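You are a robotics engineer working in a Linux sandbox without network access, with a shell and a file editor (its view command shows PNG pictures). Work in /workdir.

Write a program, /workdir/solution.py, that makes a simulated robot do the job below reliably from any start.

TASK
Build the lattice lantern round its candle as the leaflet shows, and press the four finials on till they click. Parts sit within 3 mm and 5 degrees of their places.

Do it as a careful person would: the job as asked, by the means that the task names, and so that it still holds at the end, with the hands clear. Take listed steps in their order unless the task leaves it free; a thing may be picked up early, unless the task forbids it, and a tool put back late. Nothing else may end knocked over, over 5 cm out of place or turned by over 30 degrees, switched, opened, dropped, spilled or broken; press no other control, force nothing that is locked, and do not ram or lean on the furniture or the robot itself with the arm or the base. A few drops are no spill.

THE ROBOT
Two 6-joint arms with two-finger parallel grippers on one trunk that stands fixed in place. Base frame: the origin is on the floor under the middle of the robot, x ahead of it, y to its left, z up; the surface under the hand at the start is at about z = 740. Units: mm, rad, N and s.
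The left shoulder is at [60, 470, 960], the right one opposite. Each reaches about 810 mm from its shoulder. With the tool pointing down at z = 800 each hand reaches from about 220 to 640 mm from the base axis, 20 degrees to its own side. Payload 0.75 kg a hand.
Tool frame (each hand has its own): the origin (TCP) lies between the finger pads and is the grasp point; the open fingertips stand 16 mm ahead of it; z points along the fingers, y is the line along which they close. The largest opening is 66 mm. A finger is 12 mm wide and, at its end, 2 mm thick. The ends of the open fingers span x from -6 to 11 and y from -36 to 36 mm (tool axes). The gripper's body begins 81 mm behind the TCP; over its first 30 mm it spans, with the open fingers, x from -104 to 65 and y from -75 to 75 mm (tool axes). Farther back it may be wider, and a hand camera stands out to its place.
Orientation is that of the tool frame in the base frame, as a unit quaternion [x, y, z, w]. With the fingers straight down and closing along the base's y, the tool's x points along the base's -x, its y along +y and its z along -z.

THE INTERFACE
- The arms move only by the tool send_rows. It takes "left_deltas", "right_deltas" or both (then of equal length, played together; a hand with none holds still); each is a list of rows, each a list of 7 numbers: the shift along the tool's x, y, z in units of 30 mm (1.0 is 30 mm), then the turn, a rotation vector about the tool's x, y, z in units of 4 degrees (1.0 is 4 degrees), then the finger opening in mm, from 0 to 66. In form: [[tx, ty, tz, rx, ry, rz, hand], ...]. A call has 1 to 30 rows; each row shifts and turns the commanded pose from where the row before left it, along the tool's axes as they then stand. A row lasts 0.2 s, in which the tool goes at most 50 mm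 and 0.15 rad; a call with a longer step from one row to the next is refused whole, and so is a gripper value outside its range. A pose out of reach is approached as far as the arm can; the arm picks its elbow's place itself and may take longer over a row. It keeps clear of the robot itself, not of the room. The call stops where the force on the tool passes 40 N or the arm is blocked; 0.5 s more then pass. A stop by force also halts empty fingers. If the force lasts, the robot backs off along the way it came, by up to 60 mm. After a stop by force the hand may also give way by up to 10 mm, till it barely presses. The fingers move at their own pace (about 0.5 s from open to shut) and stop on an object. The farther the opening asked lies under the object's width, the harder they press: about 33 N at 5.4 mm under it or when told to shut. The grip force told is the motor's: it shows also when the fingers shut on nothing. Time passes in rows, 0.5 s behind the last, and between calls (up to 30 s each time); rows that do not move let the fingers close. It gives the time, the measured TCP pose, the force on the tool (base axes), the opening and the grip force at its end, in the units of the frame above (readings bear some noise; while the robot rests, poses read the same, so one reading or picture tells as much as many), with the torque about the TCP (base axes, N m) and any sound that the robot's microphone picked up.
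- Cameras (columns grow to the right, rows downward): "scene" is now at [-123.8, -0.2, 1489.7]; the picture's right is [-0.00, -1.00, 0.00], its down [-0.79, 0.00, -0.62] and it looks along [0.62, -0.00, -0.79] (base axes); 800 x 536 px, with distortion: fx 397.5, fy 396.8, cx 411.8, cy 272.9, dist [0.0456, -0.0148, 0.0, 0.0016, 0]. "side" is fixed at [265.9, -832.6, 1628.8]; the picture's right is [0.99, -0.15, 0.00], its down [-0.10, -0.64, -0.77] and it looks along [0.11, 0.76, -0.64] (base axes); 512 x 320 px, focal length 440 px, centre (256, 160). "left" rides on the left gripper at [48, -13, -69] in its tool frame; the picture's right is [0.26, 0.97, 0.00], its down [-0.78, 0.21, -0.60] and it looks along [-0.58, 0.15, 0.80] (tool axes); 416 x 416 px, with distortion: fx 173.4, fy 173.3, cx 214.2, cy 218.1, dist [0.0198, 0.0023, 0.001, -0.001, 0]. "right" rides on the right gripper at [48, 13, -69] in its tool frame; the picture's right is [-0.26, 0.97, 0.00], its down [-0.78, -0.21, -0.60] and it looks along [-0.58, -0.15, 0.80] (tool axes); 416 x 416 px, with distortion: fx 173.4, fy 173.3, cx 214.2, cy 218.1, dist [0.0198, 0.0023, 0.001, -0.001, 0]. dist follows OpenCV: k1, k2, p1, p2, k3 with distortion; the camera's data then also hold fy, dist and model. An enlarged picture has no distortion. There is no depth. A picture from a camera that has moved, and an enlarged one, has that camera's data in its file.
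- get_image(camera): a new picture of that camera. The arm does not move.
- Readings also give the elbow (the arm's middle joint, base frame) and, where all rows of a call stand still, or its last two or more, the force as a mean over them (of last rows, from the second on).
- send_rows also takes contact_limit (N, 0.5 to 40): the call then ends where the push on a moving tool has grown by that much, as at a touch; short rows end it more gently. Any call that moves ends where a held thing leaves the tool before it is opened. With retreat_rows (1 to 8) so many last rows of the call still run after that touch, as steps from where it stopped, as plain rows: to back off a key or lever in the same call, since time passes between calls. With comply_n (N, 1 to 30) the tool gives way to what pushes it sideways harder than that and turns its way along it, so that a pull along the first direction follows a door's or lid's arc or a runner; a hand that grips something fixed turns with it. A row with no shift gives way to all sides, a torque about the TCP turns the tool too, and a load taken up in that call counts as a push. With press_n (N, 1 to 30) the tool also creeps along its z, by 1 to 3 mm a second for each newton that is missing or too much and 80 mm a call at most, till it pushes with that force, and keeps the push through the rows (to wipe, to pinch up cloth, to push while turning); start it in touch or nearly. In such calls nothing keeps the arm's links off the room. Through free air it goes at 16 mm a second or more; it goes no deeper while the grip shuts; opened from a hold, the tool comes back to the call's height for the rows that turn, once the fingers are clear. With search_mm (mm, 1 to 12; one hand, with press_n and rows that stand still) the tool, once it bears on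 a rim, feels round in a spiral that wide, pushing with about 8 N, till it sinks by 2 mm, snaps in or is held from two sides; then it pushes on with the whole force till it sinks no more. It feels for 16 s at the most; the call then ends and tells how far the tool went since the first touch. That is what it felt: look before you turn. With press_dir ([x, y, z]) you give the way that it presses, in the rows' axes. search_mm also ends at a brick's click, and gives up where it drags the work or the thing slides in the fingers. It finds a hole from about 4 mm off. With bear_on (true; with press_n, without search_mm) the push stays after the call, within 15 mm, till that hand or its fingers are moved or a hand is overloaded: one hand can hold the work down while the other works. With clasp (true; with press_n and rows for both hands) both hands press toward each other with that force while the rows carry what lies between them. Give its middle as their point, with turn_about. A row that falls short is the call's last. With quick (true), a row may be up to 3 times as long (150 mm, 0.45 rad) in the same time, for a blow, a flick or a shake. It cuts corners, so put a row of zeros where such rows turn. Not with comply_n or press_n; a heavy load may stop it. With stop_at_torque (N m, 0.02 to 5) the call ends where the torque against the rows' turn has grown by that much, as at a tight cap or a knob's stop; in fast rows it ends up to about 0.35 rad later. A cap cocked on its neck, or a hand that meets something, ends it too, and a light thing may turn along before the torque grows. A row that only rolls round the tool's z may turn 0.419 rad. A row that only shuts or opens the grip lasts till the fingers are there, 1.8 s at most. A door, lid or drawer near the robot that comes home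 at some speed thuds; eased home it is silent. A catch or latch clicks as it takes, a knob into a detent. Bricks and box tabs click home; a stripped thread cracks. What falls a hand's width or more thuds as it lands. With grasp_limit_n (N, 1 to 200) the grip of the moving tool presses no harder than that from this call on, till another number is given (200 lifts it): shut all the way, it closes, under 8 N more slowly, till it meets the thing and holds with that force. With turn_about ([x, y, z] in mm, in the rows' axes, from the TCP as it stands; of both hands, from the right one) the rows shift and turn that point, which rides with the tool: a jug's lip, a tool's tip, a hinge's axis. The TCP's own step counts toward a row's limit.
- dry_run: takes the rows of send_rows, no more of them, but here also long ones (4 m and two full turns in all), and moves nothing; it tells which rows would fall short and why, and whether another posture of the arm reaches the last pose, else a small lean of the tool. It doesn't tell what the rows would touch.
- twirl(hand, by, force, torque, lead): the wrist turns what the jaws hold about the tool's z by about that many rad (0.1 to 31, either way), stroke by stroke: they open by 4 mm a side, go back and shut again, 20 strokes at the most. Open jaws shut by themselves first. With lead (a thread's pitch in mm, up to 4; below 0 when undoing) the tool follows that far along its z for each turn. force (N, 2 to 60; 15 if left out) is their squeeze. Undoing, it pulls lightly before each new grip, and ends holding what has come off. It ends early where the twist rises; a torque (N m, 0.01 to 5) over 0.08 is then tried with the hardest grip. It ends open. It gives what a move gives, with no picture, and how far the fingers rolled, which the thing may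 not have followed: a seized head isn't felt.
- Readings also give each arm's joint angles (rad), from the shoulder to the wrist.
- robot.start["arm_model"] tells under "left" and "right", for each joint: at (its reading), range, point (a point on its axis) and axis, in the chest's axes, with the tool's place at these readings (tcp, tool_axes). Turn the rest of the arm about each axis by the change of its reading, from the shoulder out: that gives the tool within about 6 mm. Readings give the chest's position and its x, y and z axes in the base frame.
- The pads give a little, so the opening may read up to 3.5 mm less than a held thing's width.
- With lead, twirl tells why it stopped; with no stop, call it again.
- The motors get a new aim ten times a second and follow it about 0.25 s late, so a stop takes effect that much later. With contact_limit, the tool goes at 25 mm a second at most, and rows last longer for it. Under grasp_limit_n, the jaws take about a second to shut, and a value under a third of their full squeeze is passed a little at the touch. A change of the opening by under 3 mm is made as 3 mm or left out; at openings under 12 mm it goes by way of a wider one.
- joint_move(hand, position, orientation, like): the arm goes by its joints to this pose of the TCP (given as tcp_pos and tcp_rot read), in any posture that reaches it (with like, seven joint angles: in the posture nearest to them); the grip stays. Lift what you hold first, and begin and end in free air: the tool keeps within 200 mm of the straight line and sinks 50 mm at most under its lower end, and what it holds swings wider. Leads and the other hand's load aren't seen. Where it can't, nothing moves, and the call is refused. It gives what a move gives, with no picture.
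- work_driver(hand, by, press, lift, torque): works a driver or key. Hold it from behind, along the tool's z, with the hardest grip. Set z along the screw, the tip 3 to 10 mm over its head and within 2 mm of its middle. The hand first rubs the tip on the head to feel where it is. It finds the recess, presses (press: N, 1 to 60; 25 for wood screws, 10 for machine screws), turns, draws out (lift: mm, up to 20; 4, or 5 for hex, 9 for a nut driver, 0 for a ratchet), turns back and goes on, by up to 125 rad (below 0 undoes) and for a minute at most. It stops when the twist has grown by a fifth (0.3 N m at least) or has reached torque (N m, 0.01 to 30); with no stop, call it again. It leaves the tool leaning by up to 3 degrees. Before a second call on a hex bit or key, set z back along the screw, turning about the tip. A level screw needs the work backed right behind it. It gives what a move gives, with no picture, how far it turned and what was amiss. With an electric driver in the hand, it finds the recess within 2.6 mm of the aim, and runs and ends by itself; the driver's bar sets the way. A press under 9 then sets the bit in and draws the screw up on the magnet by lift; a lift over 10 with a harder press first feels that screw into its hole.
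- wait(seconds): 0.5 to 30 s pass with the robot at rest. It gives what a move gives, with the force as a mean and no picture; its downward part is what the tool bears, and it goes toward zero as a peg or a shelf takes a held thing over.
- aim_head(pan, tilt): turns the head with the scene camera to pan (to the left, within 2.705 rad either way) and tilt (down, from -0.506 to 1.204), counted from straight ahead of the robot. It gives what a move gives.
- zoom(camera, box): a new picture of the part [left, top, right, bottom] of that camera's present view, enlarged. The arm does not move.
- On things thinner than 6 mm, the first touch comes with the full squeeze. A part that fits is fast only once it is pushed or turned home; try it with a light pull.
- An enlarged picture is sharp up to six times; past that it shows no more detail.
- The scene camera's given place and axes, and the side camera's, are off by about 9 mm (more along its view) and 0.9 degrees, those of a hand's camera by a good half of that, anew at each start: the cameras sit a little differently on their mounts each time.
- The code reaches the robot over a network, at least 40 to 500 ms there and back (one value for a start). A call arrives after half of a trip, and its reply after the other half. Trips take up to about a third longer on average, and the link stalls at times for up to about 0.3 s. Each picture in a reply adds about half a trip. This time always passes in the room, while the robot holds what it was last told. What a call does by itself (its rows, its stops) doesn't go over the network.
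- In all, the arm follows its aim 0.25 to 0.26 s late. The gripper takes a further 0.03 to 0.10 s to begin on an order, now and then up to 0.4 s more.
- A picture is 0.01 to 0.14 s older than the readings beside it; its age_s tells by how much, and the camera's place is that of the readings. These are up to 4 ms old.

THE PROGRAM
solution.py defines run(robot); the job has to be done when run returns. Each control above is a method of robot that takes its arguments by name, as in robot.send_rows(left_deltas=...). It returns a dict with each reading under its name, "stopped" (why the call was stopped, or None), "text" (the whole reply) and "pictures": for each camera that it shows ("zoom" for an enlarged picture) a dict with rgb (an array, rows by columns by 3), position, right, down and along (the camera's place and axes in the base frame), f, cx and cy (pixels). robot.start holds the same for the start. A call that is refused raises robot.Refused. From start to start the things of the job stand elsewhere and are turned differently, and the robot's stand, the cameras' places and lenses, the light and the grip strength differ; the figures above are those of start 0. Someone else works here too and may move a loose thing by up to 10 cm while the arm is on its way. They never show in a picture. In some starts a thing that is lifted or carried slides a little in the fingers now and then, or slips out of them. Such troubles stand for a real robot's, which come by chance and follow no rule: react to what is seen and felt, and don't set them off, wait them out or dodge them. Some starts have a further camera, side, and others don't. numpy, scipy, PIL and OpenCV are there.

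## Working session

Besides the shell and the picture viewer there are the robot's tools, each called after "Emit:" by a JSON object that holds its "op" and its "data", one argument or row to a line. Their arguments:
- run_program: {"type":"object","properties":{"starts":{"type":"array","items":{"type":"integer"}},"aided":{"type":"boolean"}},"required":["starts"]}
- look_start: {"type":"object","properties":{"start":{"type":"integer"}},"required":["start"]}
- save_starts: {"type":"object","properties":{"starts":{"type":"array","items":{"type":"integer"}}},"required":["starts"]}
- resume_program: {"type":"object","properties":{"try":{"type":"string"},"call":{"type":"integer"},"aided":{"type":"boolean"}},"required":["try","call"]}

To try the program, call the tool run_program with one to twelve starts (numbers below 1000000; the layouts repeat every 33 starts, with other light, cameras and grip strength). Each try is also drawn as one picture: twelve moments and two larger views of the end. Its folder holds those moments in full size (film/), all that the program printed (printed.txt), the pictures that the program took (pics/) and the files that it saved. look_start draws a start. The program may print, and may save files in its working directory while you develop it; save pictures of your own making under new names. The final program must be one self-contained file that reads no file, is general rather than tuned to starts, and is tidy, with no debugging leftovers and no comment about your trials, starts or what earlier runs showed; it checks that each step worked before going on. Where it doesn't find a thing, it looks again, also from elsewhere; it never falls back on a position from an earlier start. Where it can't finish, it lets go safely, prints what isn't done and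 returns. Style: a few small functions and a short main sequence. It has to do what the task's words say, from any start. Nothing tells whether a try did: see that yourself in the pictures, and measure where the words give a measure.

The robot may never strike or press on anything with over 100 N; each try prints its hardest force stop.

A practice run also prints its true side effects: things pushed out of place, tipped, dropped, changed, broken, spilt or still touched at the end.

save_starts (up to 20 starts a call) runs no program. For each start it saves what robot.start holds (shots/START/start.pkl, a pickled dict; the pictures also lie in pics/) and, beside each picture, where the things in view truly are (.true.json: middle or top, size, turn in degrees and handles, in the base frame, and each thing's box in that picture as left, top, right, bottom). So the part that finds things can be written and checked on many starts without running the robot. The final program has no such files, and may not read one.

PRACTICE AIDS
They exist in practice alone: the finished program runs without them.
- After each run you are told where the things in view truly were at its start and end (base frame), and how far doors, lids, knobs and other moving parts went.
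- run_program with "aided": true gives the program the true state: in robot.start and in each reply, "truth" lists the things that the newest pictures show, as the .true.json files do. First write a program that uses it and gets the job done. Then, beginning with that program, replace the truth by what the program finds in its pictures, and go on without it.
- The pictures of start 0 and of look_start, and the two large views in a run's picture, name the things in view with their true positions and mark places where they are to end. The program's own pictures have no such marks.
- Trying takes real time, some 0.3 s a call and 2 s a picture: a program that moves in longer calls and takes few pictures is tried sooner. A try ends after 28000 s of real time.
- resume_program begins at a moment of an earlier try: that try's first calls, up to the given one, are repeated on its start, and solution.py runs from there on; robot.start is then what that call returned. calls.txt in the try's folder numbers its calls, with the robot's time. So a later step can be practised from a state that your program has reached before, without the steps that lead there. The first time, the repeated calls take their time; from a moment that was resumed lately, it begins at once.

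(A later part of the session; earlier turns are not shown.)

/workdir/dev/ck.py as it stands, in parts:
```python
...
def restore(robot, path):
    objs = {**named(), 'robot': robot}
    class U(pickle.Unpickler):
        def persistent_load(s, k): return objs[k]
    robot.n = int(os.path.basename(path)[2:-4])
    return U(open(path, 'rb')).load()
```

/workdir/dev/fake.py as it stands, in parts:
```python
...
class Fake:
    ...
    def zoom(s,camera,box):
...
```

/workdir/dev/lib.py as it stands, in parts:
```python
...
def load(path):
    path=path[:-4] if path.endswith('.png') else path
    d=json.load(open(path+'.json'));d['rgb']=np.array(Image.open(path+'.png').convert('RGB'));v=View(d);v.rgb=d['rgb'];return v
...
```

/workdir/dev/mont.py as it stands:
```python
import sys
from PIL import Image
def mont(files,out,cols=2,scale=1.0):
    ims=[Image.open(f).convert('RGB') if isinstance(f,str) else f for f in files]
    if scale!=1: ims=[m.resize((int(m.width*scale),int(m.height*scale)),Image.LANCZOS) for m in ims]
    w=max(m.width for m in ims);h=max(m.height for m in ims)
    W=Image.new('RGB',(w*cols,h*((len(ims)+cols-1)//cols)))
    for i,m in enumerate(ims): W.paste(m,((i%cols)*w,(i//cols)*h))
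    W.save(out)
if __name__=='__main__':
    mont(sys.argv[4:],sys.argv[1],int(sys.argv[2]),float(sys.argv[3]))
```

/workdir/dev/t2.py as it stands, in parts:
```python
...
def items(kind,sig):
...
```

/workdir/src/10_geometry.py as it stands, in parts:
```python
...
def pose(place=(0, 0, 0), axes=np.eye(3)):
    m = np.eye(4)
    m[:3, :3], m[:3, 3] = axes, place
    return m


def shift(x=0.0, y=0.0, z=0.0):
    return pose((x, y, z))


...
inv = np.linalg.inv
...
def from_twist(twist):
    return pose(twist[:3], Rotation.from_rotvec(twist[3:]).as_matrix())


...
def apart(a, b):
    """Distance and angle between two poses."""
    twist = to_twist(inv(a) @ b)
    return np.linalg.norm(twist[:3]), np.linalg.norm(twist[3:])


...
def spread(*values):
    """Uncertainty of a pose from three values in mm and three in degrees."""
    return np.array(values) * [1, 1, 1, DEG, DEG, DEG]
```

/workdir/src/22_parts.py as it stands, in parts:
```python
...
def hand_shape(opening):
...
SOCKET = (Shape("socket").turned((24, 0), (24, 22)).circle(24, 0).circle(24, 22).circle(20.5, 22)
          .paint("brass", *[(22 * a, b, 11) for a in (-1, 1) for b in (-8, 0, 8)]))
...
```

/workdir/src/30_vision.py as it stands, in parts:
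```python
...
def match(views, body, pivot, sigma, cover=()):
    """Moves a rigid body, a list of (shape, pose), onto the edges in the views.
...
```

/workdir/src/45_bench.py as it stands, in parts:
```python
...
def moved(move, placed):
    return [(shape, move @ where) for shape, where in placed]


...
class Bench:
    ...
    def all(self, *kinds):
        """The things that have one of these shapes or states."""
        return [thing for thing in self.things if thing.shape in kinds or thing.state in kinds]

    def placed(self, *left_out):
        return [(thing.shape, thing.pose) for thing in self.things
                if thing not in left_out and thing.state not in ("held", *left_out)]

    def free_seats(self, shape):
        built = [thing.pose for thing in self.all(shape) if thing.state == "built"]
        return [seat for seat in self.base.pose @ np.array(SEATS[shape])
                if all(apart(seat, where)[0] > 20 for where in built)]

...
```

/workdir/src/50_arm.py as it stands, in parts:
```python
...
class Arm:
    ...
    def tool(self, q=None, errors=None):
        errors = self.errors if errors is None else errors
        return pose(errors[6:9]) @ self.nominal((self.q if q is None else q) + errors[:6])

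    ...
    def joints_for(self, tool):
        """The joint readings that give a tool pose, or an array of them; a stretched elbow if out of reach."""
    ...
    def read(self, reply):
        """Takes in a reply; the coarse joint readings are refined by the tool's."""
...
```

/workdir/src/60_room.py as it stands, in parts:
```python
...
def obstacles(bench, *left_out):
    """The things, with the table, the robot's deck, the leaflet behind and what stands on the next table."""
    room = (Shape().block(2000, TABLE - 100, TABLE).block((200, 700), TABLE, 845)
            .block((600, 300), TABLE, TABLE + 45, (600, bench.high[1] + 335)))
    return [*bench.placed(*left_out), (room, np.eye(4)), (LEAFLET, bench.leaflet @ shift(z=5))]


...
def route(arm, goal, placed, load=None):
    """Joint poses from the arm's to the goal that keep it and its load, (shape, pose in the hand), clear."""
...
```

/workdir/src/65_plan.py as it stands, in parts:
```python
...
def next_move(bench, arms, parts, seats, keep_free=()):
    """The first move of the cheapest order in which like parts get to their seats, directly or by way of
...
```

```bash
cd /workdir; R=runs/022_start73; python dev/mont.py pics/a.png 3 0.62 $R/s073*.jpg $R/s074*.jpg $R/s089*.jpg $R/s090*.jpg $R/s092*.jpg $R/s107*.jpg; grep -v -e settle -e FORCE $R/printed.txt | grep -A75 TROUBLE | grep -e down -e seen | tail -32 | cut -c1-120
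```

```text
down 24 [-0.89  2.15 25.34  0.47  0.31 -0.4 ] [-0.7, -0.3, 3.0]
down 10 [-1.35  3.24 12.04  0.61  0.22 -0.35] [-0.6, 0.9, 3.7]
down 0 [-0.25  4.23  5.89  0.8   0.08 -0.22] [-2.2, -1.2, 5.7]
seen [-0.23  1.74  5.41 -1.35  0.28 -0.99]
down 24 [ 0.21  3.39 26.01  0.8  -0.09 -0.26] [-0.6, -0.4, 3.1]
down 10 [-0.65  3.33 11.5   0.78  0.05 -0.33] [-0.5, -0.3, 3.5]
down 0 [ 1.06  4.23  6.1   0.87 -0.01 -0.51] [-6.3, -2.5, 6.6]
down 24 [ 1.78  5.52 35.5   1.19 -0.54 -0.1 ] [-3.1, -0.1, 11.6]
down 24 [ 2.79  2.05 33.76  0.79 -0.29 -0.37] [-0.9, -1.5, 11.0]
down 24 [ 2.64  3.89 32.7   1.08 -0.66 -0.25] [-1.8, -2.7, 9.2]
down 24 [ 2.42  3.66 32.05  0.99 -0.4  -0.25] [-1.4, 0.2, 8.2]
down 24 [ 1.6   2.96 31.16  0.8  -0.21 -0.38] [-1.1, -0.4, 7.3]
down 24 [ 2.    1.46 29.78  0.62 -0.26 -0.42] [-1.6, -2.9, 7.8]
down 24 [ 2.    2.08 30.46  0.85  0.1  -0.56] [-1.5, -1.5, 7.7]
down 24 [ 1.57  1.92 30.55  0.82 -0.02 -0.59] [-1.5, -1.3, 7.4]
down 24 [ 2.62  0.5  30.67  0.7  -0.03 -0.73] [-0.2, -2.4, 6.5]
down 24 [ 2.66  2.21 30.35  0.69 -0.26 -0.34] [-2.2, -1.7, 7.5]
down 24 [ 1.53  1.49 30.53  0.75 -0.26 -0.19] [-1.4, -1.7, 5.5]
```

View /workdir/pics/a.png

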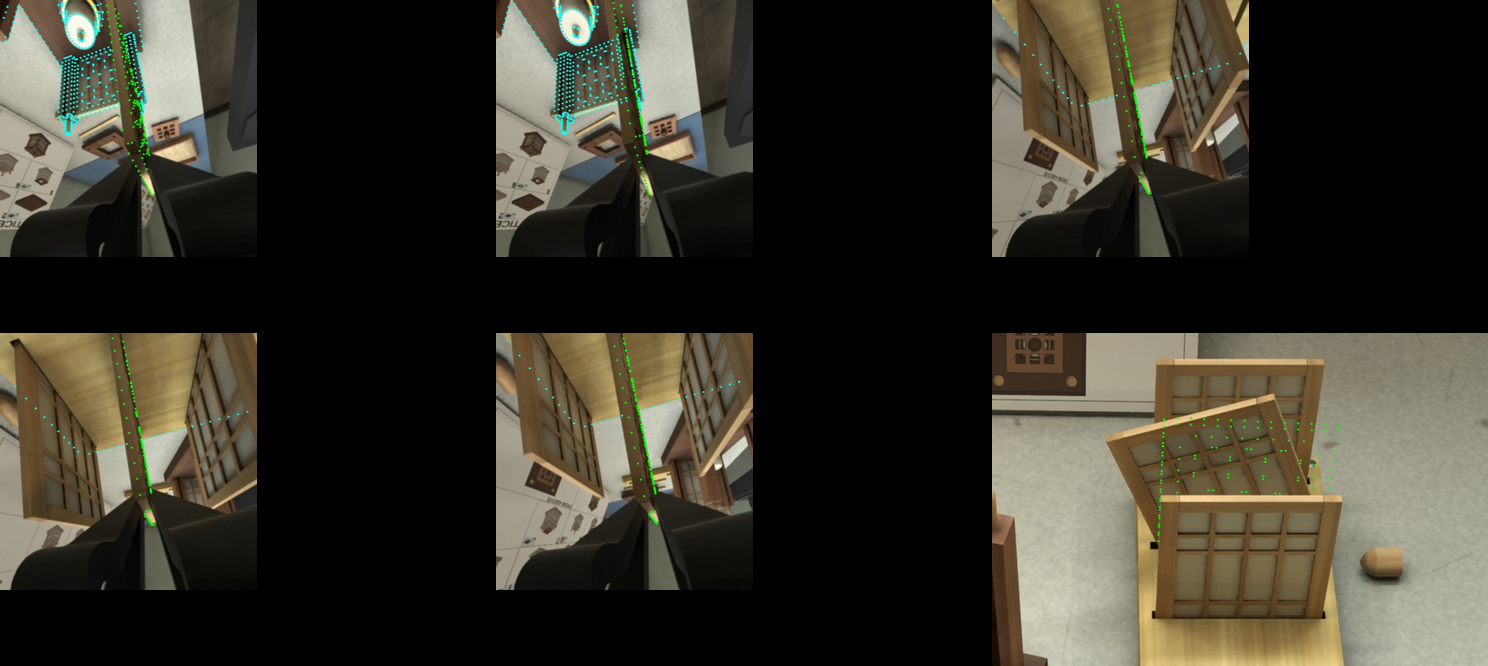

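```bash
cd /workdir; for k in 5 6 7 8; do echo "--- x$k"; head -c 1500 dev/x$k.py; done
```

```text
--- x5


def run(robot):
    import pickle
    arms = [Arm(robot, side) for side in ("left", "right")]
    for arm in arms:
        clear_the_view(arm)
    log = []
    for arm, goal in ((arms[0], shift(380, 60, 1030) @ turn("z", -0.5) @ turn("y", np.pi - 0.2)),
                      (arms[1], shift(450, 0, 1050) @ turn("z", 0.5) @ turn("y", np.pi - 0.7))):
        q0 = arm.joints_for(goal); q1 = arm.joints_for(shift(z=20) @ goal)
        arm.follow(np.linspace(arm.q, q0, 30))
        def ramp(a, b, n, ease=False):
            s = np.arange(1, n + 1) / n
            s = (1 - np.cos(np.pi * s)) / 2 if ease else s
            return list(a + np.outer(s, b - a))
        def wiggle(amp, n, hold, lo=0.0):
            return [q0 + amp * 1e-3 * (lo + (1 - lo) * (1 - k / n)) * (-1) ** k for k in range(n) for _ in range(hold)] + [q0]
        wr = np.array([0, 0, 0, 10, 12, 10.]); al = np.array([12, 22, 16, 10, 12, 10.])
        S = {"slow": lambda: arm.send(ramp(q1, q0, 25)),
             "ease": lambda: arm.send(ramp(q1, q0, 14, True)),
             "mid": lambda: arm.send(ramp(q1, q0, 6)),
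             "fast": lambda: arm.send(ramp(q1, q0, 2)),
             "touch": lambda: arm.send(ramp(q1, q0, 6), contact_limit=30),
             "wrist": lambda: arm.send(ramp(q1, q0, 6) + wiggle(wr, 14, 1)),
             "all1": lambda: arm.send(ramp(q1, q0, 6) + wiggle(al * 1.0, 20, 1)),
             "all2": lambda: arm.send(ramp(q1, q0, 4) + wiggle(al * 0.9, 12, 2))}
        for name, f in S.items():
 --- x6


def run(robot):
    import pickle
    arms = [Arm(robot, side) for side in ("left", "right")]
    for arm in arms:
        clear_the_view(arm)
    log = []; rng = np.random.default_rng(0)
    for arm, goal in ((arms[0], shift(380, 60, 1030) @ turn("z", -0.5) @ turn("y", np.pi - 0.2)),
                      (arms[1], shift(450, 0, 1050) @ turn("z", 0.5) @ turn("y", np.pi - 0.7))):
        q0 = arm.joints_for(goal)
        arm.follow(np.linspace(arm.q, q0, 30))
        for k in range(220):
            size = np.exp(rng.uniform(np.log(3), np.log(50))) * 1e-3
            to = arm.aim + (q0 - arm.aim) * min(0.6, size * 15) + rng.normal(size=6) * size * (rng.random(6) > 0.25)
            n = int(rng.choice([4, 10]))
            s = (1 - np.cos(np.pi * np.arange(1, n + 1) / n)) / 2
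            if abs(to - arm.aim).sum() > 0.25: n = 10; s = (1 - np.cos(np.pi * np.arange(1, n + 1) / n)) / 2
            arm.send(list(arm.aim + np.outer(s, to - arm.aim)))
            log.append((arm.side, n, arm.aim.copy(), arm.q.copy(), arm.reply["t"]))
        arm.follow(np.linspace(arm.q, arm.joints_for(parked(arm)), 30))
    pickle.dump(log, open("log.pkl", "wb"))
--- x7


def peck_test(bench, move, hold, offset):
    import pickle
    arm, how, rng, log = move.arm, HANDLING[POST], np.random.default_rng(0), []
    def over(h, d=(0, 0)): return shift(z=h) @ offset @ move.goal @ shift(*d) @ inv(hold)
    def miss():
        m = inv(offset @ move.goal) @ arm.tool() @ hold
        return np.r_[apply(m, (0, 0, -15)), to_twist(m)[3:] / DEG]
    tip = apply(arm.tool() @ hold, corners_of([(Shape().block(10, -15, 5), np.eye(4))]))
    snap("tip", bench.view(tip), []); snap("tip", arm.view(tip), [])
    for k in range(48):
        arm.line(over(24), 5)
        if k % 4 == 0 or k >= 40: hold, offset = gauge(bench, move, hold, offset)
        d = rng.uniform(-1, 1, 2) * (0 if k < 14 else 1.8 if k < 40 else 2.5)
        arm.line(over(18.5, d), 3); a = miss(); arm.settle(over(18.5, d), apply(hold, (0, 0, -15)), (0.7, 0.7, 2)); b = miss()
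        if k < 40:
            arm.line(over(9, d), 2, free=False)
        else:
            arm.send([arm.aim] * 3, press_n=6, search_mm=4, press_dir=[float(v) for v in -arm.tool()[2, :3]])
            print("SEARCH", arm.reply["t"], arm.reply["stopped"], arm.reply["text"].split("head pan")[-1][-300:], arm.reply["text"][:150]); arm.lose_aim()
        c = miss(); log.append((k, d, a, b, c)); trace("peck", k, d, a[:3], b[:3], c, arm.reply[arm.side + "_force"])
        arm.line(over(20, d), 4, free=False)
    pickle.dump(log, open("log.pkl", "wb"))
    raise SystemExit
--- x8


RESUME = '/workdir/runs/020_start15/ck469.pkl'


def run(robot):
    robot = Counted(robot)
    bench, arms = restore(robot, RESUME)
    send = Arm.send
    def watched(arm, aims, **o):
        r = send(arm, aims, **o)
        if robot.n > 486:
            snap("w", bench.view(corners_of(bench.placed("loose", "fixed")), 40), bench.placed("loose", "fixed"))
            trace("call", robot.n, arm.reply["t"], arm.tool()[:3, 3], arm.width, arm.reply[arm.side + "_force"])
        return r
    Arm.send = watched
    move = next_move(bench, arms, [t for t in bench.all(FINIAL)], bench.free_seats(FINIAL))
    put(bench, move, take(bench, move))
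    park(move.arm, bench)
    Arm.send = send
    log = []
    for arm, spot in ((arms[1], (320, -170)), (arms[0], (330, 175))):
        arm.grip(0)
        for tilt, yaw in ((45, -50), (45, 20), (10, -40), (50, -110)):
            tool = shift(*spot, TABLE) @ turn("z", -yaw * arm.sign * DEG) @ turn("y", np.pi - tilt * DEG) @ shift(z=-16)
            if slack(arm.joints_for(tool)) < 0.05 or clearance(*arm.spheres(arm.joints_for(shift(z=15) @ tool)[None], 1), bench.placed())[0] < 6:
                print("skip", arm.side, tilt, yaw); continue
            travel(arm, shift(z=30) @ tool, obstacles(bench))
            arm.line(shift(z=12) @ tool, 4); arm.settle(shift(z=12) @ tool)
            aim0, q0 = arm.aim.copy(), arm.joints_for(shift(z=12) @ tool)
            for d in (9, 4, -1, -6, -11, -16):
                a = aim0 + arm.joints_for(shift
```

```bash
cd /workdir; tail -c 700 dev/x5.py; for r in runs/01[2-9]*; do echo "== $r $(wc -l < $r/printed.txt)"; done; grep -l wrist runs/*/printed.txt | head; for f in $(grep -l "wrist " runs/01*/printed.txt); do head -40 $f | cut -c1-220; done
```

```text
nd(ramp(q1, q0, 6), contact_limit=30),
             "wrist": lambda: arm.send(ramp(q1, q0, 6) + wiggle(wr, 14, 1)),
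             "all1": lambda: arm.send(ramp(q1, q0, 6) + wiggle(al * 1.0, 20, 1)),
             "all2": lambda: arm.send(ramp(q1, q0, 4) + wiggle(al * 0.9, 12, 2))}
        for name, f in S.items():
            for k in range(8):
                arm.send(ramp(arm.aim, q1, 4)); up = arm.q - q1
                f(); a = arm.q - q0
                arm.read(robot.wait(seconds=3)); b = arm.q - q0
                log.append((arm.side, name, up, a, b, q0, arm.reply["t"]))
        arm.follow(np.linspace(arm.q, arm.joints_for(parked(arm)), 30))
    pickle.dump(log, open("log.pkl", "wb"))
== runs/012_start45 0
== runs/013_start45 0
== runs/014_start15 23
== runs/015_start15 192
== runs/016_start15 20
== runs/017_start15 0
== runs/018_start15 0
== runs/018_start46 0
== runs/019_start15 421
```

```bash
cd /workdir; ls runs/016_start15 runs/017_start15 runs/018_start15 | grep -v -e png -e json; cat > dev/u1.py <<'E'
from lib import *
import collections
for r in ('016_start15','017_start15'):
    try: log=pickle.load(open(f'/workdir/runs/{r}/log.pkl','rb'))
    except Exception as e: print(r,e); continue
    if len(log[0])!=7: continue
    g=collections.defaultdict(list)
    for side,name,up,a,b,q0,t in log: g[side,name].append((a,b))
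    for k,v in g.items():
        a=np.array([x[0] for x in v])*1e3;b=np.array([x[1] for x in v])*1e3
        print(k,'mean',a.mean(0),'sd',a.std(0),'creep',abs(b-a).mean(0).round(1))
        if k[1] in('slow','mid'): print(a)
E
cd dev; python u1.py; grep peck ../runs/019_start15/printed.txt | head -50 | cut -c1-170
```

```text
runs/016_start15:
calls.txt
film
pics
printed.txt
solution.py

runs/017_start15:
calls.txt
film
log.pkl
pics
printed.txt
solution.py

runs/018_start15:
calls.txt
film
log.pkl
pics
printed.txt
solution.py
016_start15 [Errno 2] No such file or directory: '/workdir/runs/016_start15/log.pkl'
('left', 'slow') mean [ 2.16  3.56  1.59  3.14 -0.47 -2.71] sd [0.76 1.09 6.03 0.69 4.11 0.98] creep [0.2 0.5 1.4 0.1 0.9 0.2]
[[ 3.82  5.1  -6.21  1.39  4.66 -4.18]
 [ 2.72  4.47 -0.66  3.12  0.25 -3.71]
 [ 2.45  4.61 -2.8   3.44  2.53 -4.  ]
 [ 1.91  3.84  2.18  3.29  0.49 -1.93]
 [ 1.79  3.17  2.43  3.25 -0.21 -1.97]
 [ 1.79  2.58 -3.36  3.27  2.54 -2.07]
 [ 1.38  3.01  7.49  3.86 -5.86 -1.93]
 [ 1.41  1.65 13.65  3.48 -8.21 -1.86]]
('left', 'ease') mean [ 1.58 -0.8  13.22  3.45 -8.71 -1.47] sd [0.14 1.35 5.13 0.24 2.64 0.72] creep [0.2 0.4 1.5 0.1 0.8 0.1]
('left', 'mid') mean [  1.87  -4.49  18.52   3.38 -12.89  -0.23] sd [0.23 0.86 5.82 0.19 4.35 0.13] creep [0.1 0.2 3.  0.1 1.6 0.1]
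[[  1.87  -3.35  17.72   3.52 -10.13  -0.25]
 [  1.43  -3.67   7.89   3.18  -6.14  -0.51]
 [  1.6   -4.    22.81   3.05 -13.64  -0.26]
 [  1.82  -4.37  13.68   3.62  -9.83  -0.3 ]
 [  2.08  -4.21  16.25   3.34 -11.37  -0.22]
 [  2.07  -4.76  18.01   3.33 -13.17  -0.19]
 [  2.16  -5.55  26.65   3.64 -18.68  -0.04]
 [  1.9   -6.04  25.18   3.32 -20.15  -0.11]]
('left', 'fast') mean [  2.52  -8.02  29.22   3.46 -19.31   0.76] sd [0.42 1.09 6.21 0.29 4.36 0.48] creep [0.3 0.5 2.8 0.2 1.6 0.5]
('left', 'touch') mean [  3.36 -10.44  37.76   3.29 -25.83   1.74] sd [0.11 1.02 6.87 0.13 3.71 0.85] creep [0.1 0.4 1.8 0.1 0.6 0.4]
('left', 'wrist') mean [  3.78 -13.77  54.4    3.98 -34.54   5.85] sd [0.53 0.74 4.43 1.15 2.15 0.98] creep [0.1 0.5 0.7 0.2 0.4 0. ]
('left', 'all1') mean [  7.22 -17.58  69.19   0.11 -44.59  10.13] sd [2.06 2.42 6.72 1.04 5.35 1.99] creep [0.2 0.2 0.7 0.2 0.2 0. ]
('left', 'all2') mean [  8.15 -20.39  78.61  -2.39 -51.74   9.67] sd [1.82 5.73 4.91 1.66 2.84 2.28] creep [0.3 0.7 1.  0.3 0.3 0.1]
('right', 'slow') mean [  3.2    4.06 -22.04  12.45  19.67  -9.42] sd [1.99 2.89 6.07 4.26 5.29 4.4 ] creep [0.3 0.6 1.8 0.4 0.5 0.5]
[[  6.66  10.23 -10.52   1.85   8.49   0.41]
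 [  5.82   6.64 -17.48  12.05  16.58  -8.54]
 [  4.03   4.66 -20.17  13.35  19.    -9.01]
 [  2.88   3.4  -19.82  11.92  17.78  -7.03]
 [  2.24   2.96 -22.3   13.51  20.82 -10.72]
 [  1.98   1.95 -27.96  15.38  23.95 -13.63]
 [  1.11   1.76 -28.59  15.65  25.12 -13.43]
 [  0.91   0.85 -29.48  15.85  25.65 -13.46]]
('right', 'ease') mean [  0.94   1.27 -28.43  14.05  25.94 -11.57] sd [0.14 0.35 4.67 0.69 2.53 0.96] creep [0.1 0.3 1.4 0.2 0.6 0.2]
('right', 'mid') mean [  1.32  -0.34 -24.91  13.69  24.35 -10.33] sd [0.28 0.79 7.92 1.85 3.71 2.77] creep [0.2 0.3 2.3 0.5 0.8 0.5]
[[  1.41  -0.12 -22.17  11.7   21.22  -8.47]
 [  1.16   0.61 -41.26  16.69  31.72 -15.47]
 [  0.75   0.73 -25.2   13.31  26.19 -10.6 ]
 [  1.2    0.08 -16.95  11.77  21.2   -6.6 ]
 [  1.22  -0.34 -27.44  15.61  24.76 -11.82]
 [  1.47  -0.75 -15.12  11.61  18.93  -6.92]
 [  1.68  -1.43 -20.09  13.52  24.77 -10.57]
 [  1.63  -1.53 -31.05  15.29  26.   -12.23]]
('right', 'fast') mean [  0.71  -0.16 -24.93  15.3   23.11 -12.54] sd [0.44 0.36 5.65 1.15 3.29 1.71] creep [0.3 0.3 4.  0.8 2.  0.9]
('right', 'touch') mean [  0.41  -1.39 -25.22  14.14  24.46 -11.36] sd [0.34 0.51 4.3  1.74 1.88 2.06] creep [0.1 0.4 2.9 0.5 1.2 0.7]
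('right', 'wrist') mean [  2.29   2.03 -21.84   7.08  23.7   -3.85] sd [0.73 2.44 3.72 1.86 3.05 2.68] creep [0.2 0.2 0.8 0.4 0.2 0.2]
('right', 'all1') mean [  3.85   1.18 -16.89  13.53  16.85  -6.64] sd [1.39 2.87 4.53 3.23 5.41 3.11] creep [0.2 0.4 1.  0.1 0.3 0.2]
('right', 'all2') mean [ 4.11 -3.66 -8.8  17.39  7.9  -6.47] sd [1.96 3.58 2.63 3.53 3.86 4.34] creep [0.3 0.5 1.2 1.2 1.  0.2]
peck 0 [ 0. -0.] [-0.34 -0.22  2.8 ] [-0.34 -0.22  2.8 ] [-3.56 -1.47  0.48 -0.27  0.62 -0.03] [3.7, -3.6, 4.9]
peck 1 [-0. -0.] [ 0.6  -0.27  0.73] [ 0.01 -0.41  2.97] [-1.41 -0.06 -4.43 -0.01  0.05 -0.3 ] [0.1, 0.2, 1.0]
peck 2 [0. 0.] [ 0.9  -0.18  3.66] [ 0.69 -0.01  3.93] [-1.99 -0.21 -3.8  -0.18  0.31 -0.22] [-0.3, -0.9, 1.2]
peck 3 [0. 0.] [-1.85  1.92  1.22] [-0.04 -0.43  2.24] [-1.33  0.04 -4.23 -0.11  0.33  0.04] [0.3, -1.0, 1.1]
peck 4 [0. 0.] [-0.4  -0.77  6.14] [-0.1   0.06  4.02] [-0.58 -0.33 -4.38 -0.16  0.24 -0.16] [-0.5, -0.1, 0.9]
peck 5 [ 0. -0.] [ 0.32 -0.76  4.81] [ 0.32 -0.76  4.81] [-1.73 -0.96 -0.52 -0.25  0.37 -0.06] [0.1, 0.6, 5.1]
peck 6 [ 0. -0.] [ 0.27 -0.16  4.77] [ 0.27 -0.16  4.77] [-0.88 -0.35 -4.57 -0.29  0.26 -0.27] [0.6, -0.6, 0.2]
peck 7 [ 0. -0.] [-1.5  -0.12  3.66] [0.79 0.06 4.08] [-1.15 -0.72 -0.45 -0.11  0.32  0.04] [-2.3, 3.0, 3.4]
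peck 8 [0. 0.] [0.13 0.86 2.59] [0.14 0.46 3.2 ] [-3.56 -1.35  0.51 -0.26  0.73 -0.07] [1.6, -2.0, 7.2]
peck 9 [-0. -0.] [ 0.32 -0.44  5.07] [ 0.32 -0.44  5.07] [-1.85 -1.2   0.03 -0.28  0.44  0.22] [-1.3, 1.6, 5.1]
peck 10 [-0. -0.] [ 0.24 -1.46  0.85] [-0.44 -0.45  3.98] [-0.89 -0.58 -3.06 -0.24  0.31 -0.08] [1.3, -0.6, 1.1]
peck 11 [0. 0.] [-0.01 -0.86  4.9 ] [ 0.01 -0.43  4.99] [-2.84 -2.12  0.42 -0.5   0.68 -0.18] [0.7, -0.6, 4.6]
peck 12 [ 0. -0.] [-1.52 -0.57  7.63] [-0.31  0.07  3.9 ] [-2.74 -1.29 -0.21 -0.32  0.59 -0.22] [-1.2, 0.8, 6.3]
peck 13 [0. 0.] [-0.15  0.99  3.49] [-3.29 -2.15  6.91] [-4.07 -1.5   0.63 -0.26  0.85 -0.13] [-0.9, 0.6, 4.9]
peck 14 [0.67 0.54] [ 0.12 -0.56  5.33] [0.72 0.08 3.4 ] [-1.61 -0.72  0.49 -0.19  0.56 -0.18] [2.2, -2.1, 6.3]
peck 15 [ 0.68 -0.4 ] [-0.28 -1.64  6.02] [ 1.2  -0.08  5.47] [-1.92 -2.02  0.53 -0.37  0.51 -0.2 ] [-1.0, 0.4, 4.4]
peck 16 [-1.31  0.8 ] [-0.51  1.3   3.99] [-0.51  1.3   3.99] [-3.05 -0.11 -2.58 -0.05  0.32 -0.05] [0.2, -0.5, 0.7]
peck 17 [ 0.09 -0.68] [ 1.26 -0.33  1.28] [-0.27 -1.11  4.78] [-3.17 -3.15  0.69 -0.46  0.73  0.1 ] [1.2, -0.3, 6.1]
peck 18 [-0.05  1.4 ] [0.13 1.39 3.03] [0.13 1.39 3.03] [-4.66  0.17  0.52 -0.44  1.    0.08] [2.6, -3.1, 8.3]
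peck 19 [ 1.56 -0.51] [ 1.15 -0.38  5.7 ] [ 1.19 -0.71  4.68] [-1.97 -0.87  0.49 -0.11  0.69  0.02] [-0.3, 0.0, 4.1]
peck 20 [ 0.26 -0.64] [ 0.94 -0.4   3.26] [ 0.94 -0.4   3.26] [-3.96 -0.56  0.85  0.02  0.71 -0.02] [1.8, -1.0, 6.0]
peck 21 [ 0.34 -0.58] [-0.82  0.53  2.81] [ 0.02 -0.26  4.21] [-2.44 -0.62  1.02  0.04  0.59  0.02] [-1.0, 0.8, 4.4]
peck 22 [-0.39  1.4 ] [-0.87  0.76  5.59] [-0.43  1.52  4.7 ] [-5.48  1.39  0.69  0.06  0.88  0.04] [0.9, -2.1, 5.5]
peck 23 [-0.98  0.44] [-1.91  0.58  5.22] [-1.38  0.18  2.88] [-3.47 -0.5   0.86 -0.12  0.6  -0.23] [-0.7, 1.7, 4.4]
peck 24 [-1.5  1.2] [-2.52  1.22  4.41] [-1.41  0.54  3.98] [-4.69  1.14  0.81 -0.08  0.75 -0.12] [-1.2, -0.2, 6.0]
peck 25 [ 1.03 -0.94] [ 1.57 -1.8   4.01] [-0.12 -2.25  4.59] [-2.69 -2.52  1.16 -0.21  0.84  0.34] [-2.7, 2.9, 4.5]
peck 26 [ 1.36 -1.59] [-0.9  -2.13  6.21] [ 0.92 -0.89  4.68] [-3.45 -3.08  1.38 -0.29  1.07  0.05] [0.1, -1.0, 8.2]
peck 27 [-0.59 -1.26] [-1.39 -2.24  6.58] [-1.01 -1.82  3.5 ] [-5.83 -1.85  1.06 -0.1   1.02  0.22] [-0.7, -0.1, 5.6]
peck 28 [-0.18  1.07] [-0.4   1.42  3.12] [-0.4   1.42  3.12] [-4.   -0.63  0.48 -0.13  0.6   0.18] [0.4, -0.9, 6.3]
peck 29 [-0.97 -1.61] [-2.78 -1.25  3.82] [-0.6  -1.25  2.68] [-2.46 -0.9   0.79  0.04  0.31 -0.18] [-2.3, 1.1, 5.2]
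peck 30 [-0.34 -1.09] [1.39 0.13 1.97] [-0.44 -0.8   3.76] [-2.15 -0.65  0.7   0.02  0.52 -0.04] [-3.9, 3.2, 4.9]
peck 31 [-1.47  0.29] [-1.08  1.25  3.16] [-1.27  0.04  4.68] [-5.45 -0.03  0.74 -0.04  0.8   0.06] [-2.8, 2.6, 6.0]
peck 32 [-0.72  0.62] [-1.02  0.97  4.  ] [-1.02  0.97  4.  ] [-3.93 -1.76  0.53 -0.21  0.82  0.41] [-0.2, -0.5, 5.5]
peck 33 [-1.08  1.59] [-1.18  1.76  4.27] [-1.18  1.76  4.27] [-3.71  0.59  0.61 -0.12  0.6  -0.19] [-1.6, 1.3, 6.2]
peck 34 [-0.49 -1.42] [-0.17 -2.15  3.73] [-0.17 -2.15  3.73] [-2.69 -2.86  0.89 -0.18  0.53  0.25] [-3.3, 2.4, 5.6]
peck 35 [0.46 1.54] [0.66 1.85 2.93] [0.66 1.85 2.93] [-2.75  0.79  0.66 -0.04  0.56  0.12] [-0.7, -0.2, 5.6]
peck 36 [-0.21  1.64] [0.74 1.52 3.36] [-0.4   2.19  3.8 ] [-3.66  0.7   0.66 -0.18  0.67  0.15] [-0.1, -0.9, 7.0]
peck 37 [-0.   -0.27] [ 0.75 -0.69  1.5 ] [ 0.51 -0.16  2.04] [-2.62 -2.78  0.79 -0.28  0.54  0.3 ] [-0.2, 0.7, 5.3]
peck 38 [0.43 1.78] [1.15 1.05 3.53] [1.08 1.54 3.33] [-1.79  1.55  0.72 -0.05  0.38  0.26] [-2.8, 3.5, 4.6]
peck 39 [ 1.62 -0.14] [ 1.01 -0.41  4.42] [ 1.01 -0.41  4.42] [-0.22 -1.12  0.66 -0.11  0.42  0.21] [-1.0, 0.1, 4.2]
peck 40 [ 1.29 -0.01] [1.47 0.16 4.66] [1.47 0.16 4.66] [-9.57 -6.21 -0.49 -1.36  2.44  0.35] [0.3, 0.0, 7.4]
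peck 41 [0.15 1.43] [1.14 1.73 0.19] [2.25 1.76 0.76] [ -6.87  -2.54 -14.69  -0.75   2.49   0.16] [0.8, 0.4, -0.7]
peck 42 [-0.43  1.17] [1.71 0.9  0.3 ] [-0.37  1.63  3.42] [-6.59 -2.8  -1.21 -1.08  1.3  -0.33] [1.7, -1.0, 7.7]
peck 43 [1.06 2.16] [ 1.52  5.42 -0.11] [1.35 1.57 2.04] [-11.91  -4.63  -1.79  -1.42   2.93   0.18] [3.1, -3.0, 6.5]
peck 44 [-1.93  1.15] [ 1.94  2.34 -2.63] [-1.7   0.63  3.43] [-11.27  -4.24  -3.87  -0.97   1.8    0.83] [2.2, -2.6, 8.8]
peck 45 [2.14 2.34] [ 3.5   3.02 -0.69] [3.01 3.96 2.37] [-5.38 -2.24 -5.55 -0.68  1.77  0.  ] [-2.7, 3.1, 6.7]
peck 46 [-2.43  1.82] [-1.08  1.95 -5.21] [-2.87  1.54  2.88] [-12.94  -3.65  -6.68  -1.28   2.37  -0.51] [1.1, -1.6, 7.8]
peck 47 [2.41 2.29] [ 5.99  2.89 -1.11] [3.07 2.34 2.96] [ -5.26  -1.25 -22.29  -0.43   1.85   0.78] [0.1, -0.5, 9.0]
```

```bash
cd /workdir; python dev/mont.py pics/a.png 4 0.9 runs/022_start48/pics/0{29,36,56,66}_zoom.png $(ls runs/022_start66/pics/*zoom.png | sed -n '18p;22p') $(ls runs/022_start73/pics/*zoom.png | sed -n '18p;22p'); grep -h -e calib -e errors -e outl runs/022_start66/printed.txt runs/022_start73/printed.txt runs/020*/printed.txt | cut -c1-150
```

```text
calib [ 0.37  0.69  0.89  0.09  1.71 -0.26] 0.61 [ 6.03  8.54 -3.17  1.71 -0.57 -1.29]
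calib [ 1.23  0.83  1.32 -1.08  1.27  1.62] 0.67 [-2.2  -4.26 -6.14 -0.3   0.46 -0.02]
calib [-0.16  0.4   1.8   0.97  1.16  1.4 ] 0.61 [ 1.67 -2.12  1.57 -0.04  0.28 -0.02]
calib [-0.2   0.33  1.98  0.99  1.07 -0.95] 0.52 [-0.14 -1.76  0.11 -0.06  0.22  0.16]
calib [ 0.67  0.45  1.82  1.29  0.35 -1.4 ] 0.6 [-0.54 -0.28 -0.52  0.19  0.41  0.24]
calib [ 1.19  0.69  1.2  -0.83  0.91 -2.1 ] 0.66 [-0.44 -1.28 -0.56 -0.19 -0.   -0.4 ]
calib [ 1.12  0.61  1.53 -0.96  1.37 -1.53] 0.73 [-0.08 -0.11 -0.2  -0.14  0.23  0.16]
calib [ 0.91  0.65  1.17 -0.63  1.51 -1.61] 0.77 [-0.39 -0.54  0.01 -0.08  0.03  0.28]
errors [ 0.21 -0.1   0.14 -0.59 -0.96 -0.23 -0.79  0.06  0.02 -0.33 -0.04  1.86  0.34 -0.51 -0.25] [3.71 0.74 1.28 3.03 5.7  1.79 2.56]
calib [ 0.28  0.79  0.97  0.63  1.48 -0.6 ] 0.62 [-2.61 -4.12  6.93  5.51  0.3  -3.57]
calib [ 1.26  0.93  0.94 -0.88  1.47  2.19] 0.64 [ 1.74  0.94 13.07 -1.62 -0.78  0.51]
calib [0.28 0.41 1.69 0.96 0.84 2.26] 0.65 [-9.57  2.28  1.13  0.74  0.52  0.09]
calib [ 1.24  0.48  1.93 -1.33  0.92  1.7 ] 0.63 [ 1.69  0.12  0.47 -0.24  0.07  0.14]
calib [ 1.18  0.44  1.77 -1.1   0.96 -0.09] 0.64 [ 0.19  0.58  0.89 -0.04  0.13  0.02]
calib [ 1.15  0.6   1.36 -0.85  1.19 -1.11] 0.69 [-0.01  1.45  0.43  0.24  0.04 -0.29]
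calib [ 1.17  0.91  0.98 -0.9   0.56 -1.47] 0.78 [ 1.33  0.    1.32  0.24  0.24 -0.14]
errors [-0.66  0.05 -0.17  1.62 -1.92  0.85 -1.51  0.08  0.29  0.48  0.53 -2.34  0.27 -0.01  0.17] [6.83 5.88 3.75 3.87 2.06 4.84 8.32]
calib [ 0.44  0.54  1.16  0.05  1.6  -0.33] 0.69 [ 2.68 -0.33 11.55 -0.9   0.76 -6.1 ]
calib [-0.21  0.12  2.41  1.4   0.85  2.46] 0.64 [ 6.19  3.13  9.22 -0.57  0.2  -0.16]
calib [ 1.04  0.1   2.12 -0.83  0.86  2.92] 0.78 [-1.02 12.57  3.56  2.57 -0.2  -1.41]
calib [ 1.02  0.35  1.82 -0.54  0.21  2.87] 0.73 [-0.08 -0.35 -0.59  0.21  0.02 -0.04]
calib [ 0.98  1.03  0.57 -0.57  1.91  2.8 ] 0.78 [ 0.39  0.97  1.73  0.08 -0.06  0.28]
calib [ 1.05  0.9   0.88 -0.62  1.77  2.62] 0.8 [0.13 0.69 0.08 0.05 0.04 0.07]
calib [-0.16  0.8   1.24  0.86  1.66  1.36] 0.76 [-0.41  1.31  1.41  0.11  0.23  0.18]
errors [ 0.32  0.16 -0.15 -1.23  0.58 -2.26  0.   -0.22  0.11 -0.97 -0.11 -3.65 -1.07  0.    0.87] [8.17 8.72 1.68 2.1  2.04 0.77 4.64]
calib [ 0.43  0.71  1.    0.48  1.54 -0.21] 0.62 [ 2.95 -0.59  0.2  -1.78  2.83  2.47]
calib [ 1.36  0.89  1.06 -0.87  1.5   2.31] 0.61 [ 7.22  1.26  8.82 -0.59  1.06  0.4 ]
calib [0.33 0.26 1.95 1.05 0.76 2.16] 0.65 [ 6.18 -0.17 -2.45  0.15 -0.24  0.02]
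calib [ 0.47  0.08  2.25  1.2   0.42 -1.38] 0.6 [-0.35  0.31  1.81 -0.02  0.08  0.4 ]
calib [ 0.13  0.47  1.94  1.24  1.07 -0.95] 0.6 [ 0.29 -0.42 -0.09  0.13 -0.11  0.08]
calib [ 1.26  0.55  1.46 -0.85  1.25 -0.99] 0.7 [ 0.78 -0.51  0.11 -0.11 -0.19 -0.18]
calib [ 1.33  0.64  1.4  -1.05  0.84 -1.98] 0.75 [-0.48  0.12  0.59  0.1   0.21 -0.12]
errors [ 0.42 -0.    0.09 -1.32  0.65  0.1   0.22  0.04  0.01 -1.78  0.7  -1.28 -0.03 -1.57 -0.81] [1.13 2.32 1.01 5.6  0.99 1.64 2.26]
calib [ 0.32  0.64  1.11  0.42  1.44 -0.45] 0.58 [10.74  5.38 -9.22  1.46 -4.1   3.66]
calib [ 1.2   1.01  0.77 -0.93  1.66 -1.78] 0.69 [ 2.8  -4.46  2.59 -0.12 -1.57  0.54]
calib [ 0.38  0.26  1.75  0.45  0.77 -2.56] 0.56 [-3.6  -5.53 -4.04  0.07  0.38  0.3 ]
calib [ 1.09  0.68  1.34 -0.84  0.35 -2.7 ] 0.71 [ 1.05 -2.27 -0.5  -0.25 -0.62 -0.08]
calib [ 1.14  0.7   1.4  -1.01  0.45  0.82] 0.63 [-1.67  0.3   0.45  0.05  0.44  0.64]
calib [ 1.13  0.27  2.11 -1.27  0.8   0.87] 0.57 [-0.01 -0.36 -0.37  0.02 -0.11  0.26]
calib [0.13 0.27 2.15 1.43 0.82 0.37] 0.63 [-0.02  1.47  0.63  0.45  0.04 -0.24]
errors [ 0.18 -0.02  0.02 -0.41 -0.7   2.73 -0.44 -0.58  0.21  1.61 -0.49  2.09 -0.49  0.3  -0.91] [3.76 1.44 4.27 7.07 8.11 4.17 8.23]
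calib [ 0.52  0.72  0.81  0.04  1.67 -0.33] 0.55 [-3.41 -1.02 -9.43  1.49 -0.35  3.75]
calib [ 1.19  0.62  1.56 -0.97  1.23  2.41] 0.6 [ -6.61  -1.9  -11.74   1.39   1.36   1.4 ]
calib [0.04 0.36 1.79 0.96 0.98 2.06] 0.57 [-0.83 -0.26  0.81  0.35 -0.28  0.36]
calib [-0.06  0.3   2.18  1.35  0.89 -1.28] 0.58 [ 0.77 -0.63  1.13  0.12 -0.14  0.22]
calib [ 1.04  0.34  1.82 -0.96  1.   -0.99] 0.64 [0.35 0.05 0.12 0.13 0.01 0.11]
calib [ 1.08  0.61  1.57 -1.38  0.37 -0.95] 0.68 [ 2.13 -0.78  1.88  0.26  0.19  0.08]
calib [ 1.12  0.86  0.99 -0.85  1.64 -0.61] 0.69 [ 0.58 -0.03 -0.49 -0.08 -0.19 -0.05]
errors [ 0.11 -0.1   0.05 -0.66 -0.48 -1.53 -0.45 -0.37 -0.36  1.16 -0.06  1.5  -1.41 -0.36 -0.96] [ 6.79  8.42  3.13  2.99  1.44 15.1   1.53]
```

View /workdir/pics/a.png

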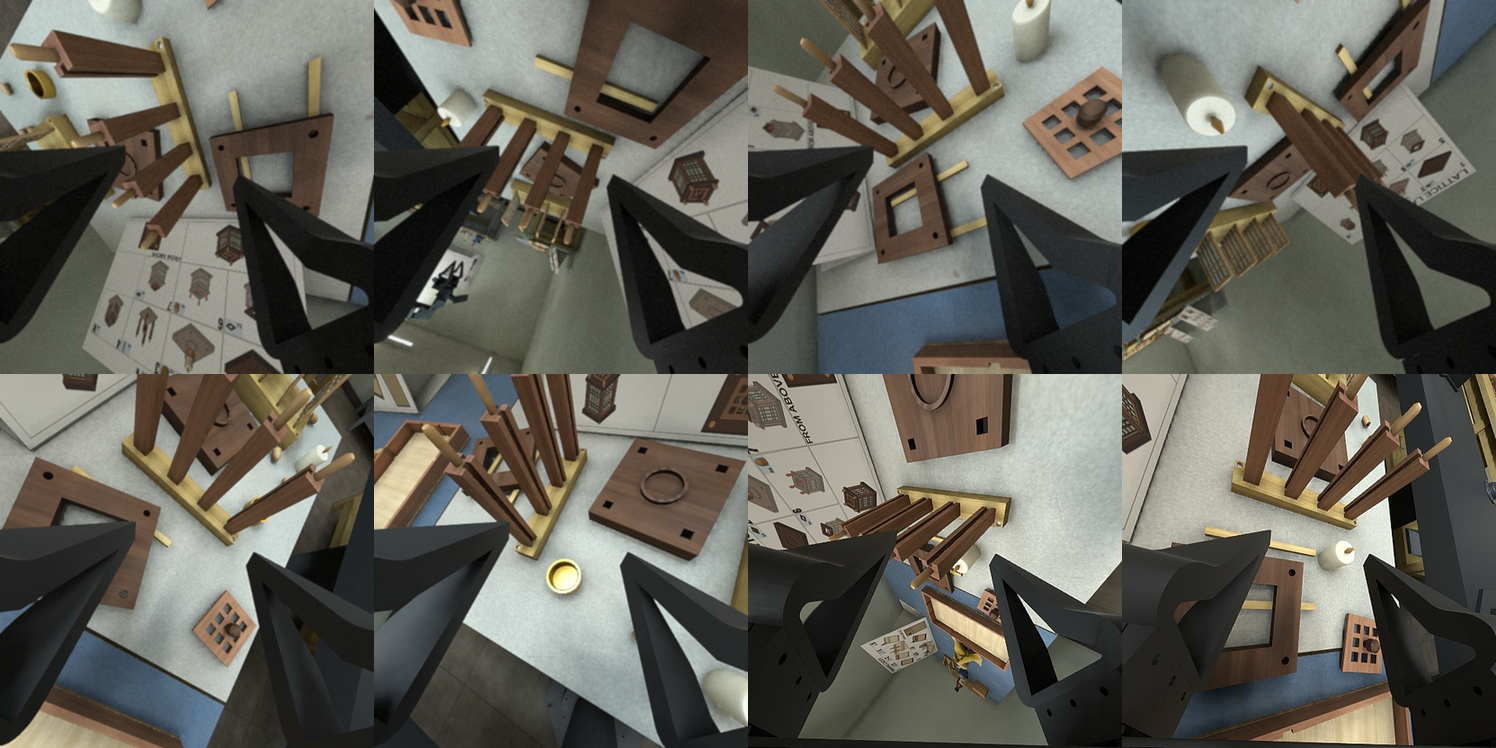

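```bash
cd /workdir/dev; cat >> lib.py <<'E'
exec(open('/workdir/dev/ck.py').read(),globals())
class NoRobot: pass
def ck(path): return restore(NoRobot(),'/workdir/runs/'+path)
E
cat > u2.py <<'E'
from lib import *
rng=np.random.default_rng(0)
for run,c in (('022_start66','ck162'),('022_start73',None)):
    c=c or sorted((os.path.basename(f)[:-4] for f in glob.glob(f'/workdir/runs/{run}/ck*.pkl')),key=lambda s:int(s[2:]))[0]
    bench,arms=ck(f'{run}/{c}.pkl')
    marks=bench.placed('loose','built')
    for f in sorted(glob.glob(f'/workdir/runs/{run}/pics/*zoom.json'))[16:32]:
        v=load(f[:-5])
        if v.image.shape[0]!=416: continue
        arm=arms[int(v.pose[1,3]<60)]
        cover=[(hand_shape(66),v.pose@inv(arm.mount))]
        sg=spread(10,10,10,3,3,3)
        m,q,_=match([v],marks,v.pose,sg,cover)
        fs=[]
        for k in range(5):
            t=rng.normal(size=6);t/=np.linalg.norm(t)
            w=v.pose@from_twist(t*sg*6)@inv(v.pose)
            m2,q2,_=match([v],moved(w,marks),v.pose,sg*(1 if k<3 else .2),cover)
            fs.append((round(q2,2),int(apart(m2@w@marks[0][1],m@marks[0][1])[0])))
        print(f[-13:],round(q,2),fs)
E
time python u2.py | sed 's/np.float..//g'
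```

```text
031_zoom.json 0.56 [((0.23), 65), ((0.17), 50), ((0.2), 45), ((0.19), 21), ((0.16), 47)]
036_zoom.json 0.62 [((0.34), 60), ((0.19), 63), ((0.19), 99), ((0.16), 103), ((0.12), 108)]
041_zoom.json 0.51 [((0.25), 57), ((0.19), 95), ((0.23), 62), ((0.19), 64), ((0.21), 29)]
044_zoom.json 0.59 [((0.2), 52), ((0.29), 23), ((0.32), 55), ((0.26), 60), ((0.14), 29)]
049_zoom.json 0.6 [((0.23), 104), ((0.19), 95), ((0.13), 128), ((0.19), 44), ((0.16), 93)]
051_zoom.json 0.7 [((0.28), 66), ((0.22), 77), ((0.26), 43), ((0.13), 86), ((0.2), 70)]
054_zoom.json 0.73 [((0.27), 38), ((0.27), 67), ((0.3), 40), ((0.19), 86), ((0.17), 32)]
060_zoom.json 0.61 [((0.23), 118), ((0.27), 77), ((0.34), 81), ((0.24), 182), ((0.19), 157)]
065_zoom.json 0.58 [((0.28), 35), ((0.24), 59), ((0.16), 53), ((0.22), 58), ((0.18), 36)]
069_zoom.json 0.64 [((0.34), 55), ((0.26), 185), ((0.27), 139), ((0.25), 62), ((0.25), 179)]
073_zoom.json 0.57 [((0.42), 78), ((0.13), 127), ((0.44), 37), ((0.18), 121), ((0.3), 54)]
076_zoom.json 0.42 [((0.29), 53), ((0.25), 78), ((0.21), 124), ((0.23), 44), ((0.2), 79)]
078_zoom.json 0.69 [((0.19), 117), ((0.22), 44), ((0.28), 114), ((0.17), 168), ((0.18), 154)]
080_zoom.json 0.76 [((0.21), 63), ((0.24), 31), ((0.21), 108), ((0.18), 47), ((0.23), 34)]
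036_zoom.json 0.62 [((0.27), 27), ((0.25), 41), ((0.25), 47), ((0.26), 55), ((0.24), 68)]
041_zoom.json 0.55 [((0.33), 34), ((0.26), 90), ((0.26), 91), ((0.23), 56), ((0.27), 78)]
043_zoom.json 0.69 [((0.35), 22), ((0.29), 73), ((0.23), 69), ((0.2), 100), ((0.29), 62)]
046_zoom.json 0.66 [((0.43), 24), ((0.31), 57), ((0.37), 29), ((0.24), 48), ((0.18), 69)]
048_zoom.json 0.7 [((0.7), 1), ((0.4), 21), ((0.24), 35), ((0.23), 60), ((0.3), 17)]
053_zoom.json 0.76 [((0.18), 62), ((0.39), 4), ((0.19), 99), ((0.2), 64), ((0.18), 92)]
060_zoom.json 0.59 [((0.2), 86), ((0.28), 43), ((0.21), 178), ((0.2), 49), ((0.19), 79)]
064_zoom.json 0.57 [((0.37), 35), ((0.26), 58), ((0.25), 53), ((0.11), 62), ((0.17), 98)]
068_zoom.json 0.64 [((0.28), 73), ((0.29), 62), ((0.3), 75), ((0.16), 155), ((0.26), 105)]
072_zoom.json 0.58 [((0.17), 191), ((0.27), 111), ((0.22), 100), ((0.2), 105), ((0.16), 98)]
075_zoom.json 0.57 [((0.21), 65), ((0.25), 109), ((0.2), 171), ((0.17), 193), ((0.25), 35)]
079_zoom.json 0.68 [((0.3), 62), ((0.23), 39), ((0.36), 42), ((0.14), 128), ((0.2), 131)]
081_zoom.json 0.56 [((0.16), 83), ((0.34), 21), ((0.17), 87), ((0.15), 78), ((0.13), 94)]
real	0m28.362s
user	0m52.699s
sys	0m0.204s
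```

```bash
cd /workdir; cat runs/022_start66/pics/031_zoom.json | head -c 900; echo; sed -n '28,34p' runs/022_start66/calls.txt | cut -c1-200; cat > dev/u3.py <<'E'
from lib import *
bench,arms=ck('022_start66/ck181.pkl')
th=bench.all(SOCKET)[0]
move=next_move(bench,arms,[th],bench.free_seats(SOCKET));arm=move.arm
print(th.pose[:3,3],move.goal[:3,3],[ (t.shape.name,t.pose[:3,3]) for t in bench.all('loose','fixed')])
th.state='held';hold=inv(move.grip)
for dx in (0,-1.5,1.5):
  arm.q=arm.joints_for(shift(dx,0,42)@th.pose@move.grip);arm.width=46
  goal=arm.joints_for(shift(z=20)@move.goal@move.grip);print(arm.q,goal)
  try:
    p=route(arm,goal,obstacles(bench),(SOCKET,hold));print(len(p),arm.tool(p)[::6,:3,3].round())
  except Trouble as t: print(t)
E
cd dev; python u3.py
```

```text
{"position": [308.9, 24.0, 843.4], "right": [-0.2339, 0.9598, 0.1554], "down": [-0.0224, -0.1651, 0.9861], "along": [0.972, 0.2272, 0.0601], "f": 178.7, "cx": 213.0, "cy": 218.0, "age_s": 0.115}
28 70.2 s send_rows
29 77.0 s send_rows
30 77.2 s zoom
31 84.7 s send_rows
32 85.0 s zoom
33 92.4 s send_rows
34 99.1 s send_rows
plan socket 0.32 0 0 0.32 left 0.0
[443.11 327.44 739.38] [382.71  86.09 761.55] [('post rack', array([434.27, 246.3 , 740.79])), ('pane rack', array([437.65, -78.65, 739.93])), ('crown', array([574.8 , 391.26, 747.72])), ('grille', array([347.61, 382.04, 739.89])), ('socket', array([443.11, 327.44, 739.38])), ('candle', array([357.56, -30.39, 740.04])), ('finial', array([ 453.44, -208.51,  748.99])), ('finial', array([456.11, 412.93, 749.13])), ('finial', array([351.11, 277.63, 749.09])), ('finial', array([ 404.85, -179.3 ,  748.97]))]
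[ 0.34  0.48  1.79  0.02  0.91 -2.26] [0.85 0.73 1.32 0.02 1.12 0.88]
88 [[443. 327. 813.]
 [442. 328. 845.]
 [439. 329. 876.]
 [433. 331. 905.]
 [425. 334. 933.]
 [422. 315. 950.]
 [422. 271. 958.]
 [417. 226. 966.]
 [405. 181. 974.]
 [388. 137. 980.]
 [371.  99. 980.]
 [377.  92. 944.]
 [381.  87. 906.]
 [384.  85. 867.]
 [384.  85. 828.]]
[ 0.34  0.47  1.79  0.02  0.9  -2.26] [0.85 0.73 1.32 0.02 1.12 0.88]
71 [[ 444.  327.  815.]
 [ 456.  322.  861.]
 [ 464.  319.  908.]
 [ 467.  318.  955.]
 [ 465.  319. 1003.]
 [ 464.  302. 1015.]
 [ 465.  265.  988.]
 [ 461.  229.  959.]
 [ 452.  193.  929.]
 [ 438.  159.  896.]
 [ 419.  127.  862.]
 [ 396.   99.  826.]]
[ 0.34  0.48  1.78  0.02  0.91 -2.26] [0.85 0.73 1.32 0.02 1.12 0.88]
88 [[445. 327. 813.]
 [444. 328. 845.]
 [440. 329. 876.]
 [434. 331. 905.]
 [426. 334. 933.]
 [423. 314. 951.]
 [423. 271. 959.]
 [417. 226. 967.]
 [406. 181. 974.]
 [389. 137. 980.]
 [371.  99. 980.]
 [377.  92. 944.]
 [381.  87. 906.]
 [384.  85. 867.]
 [384.  85. 828.]]
```

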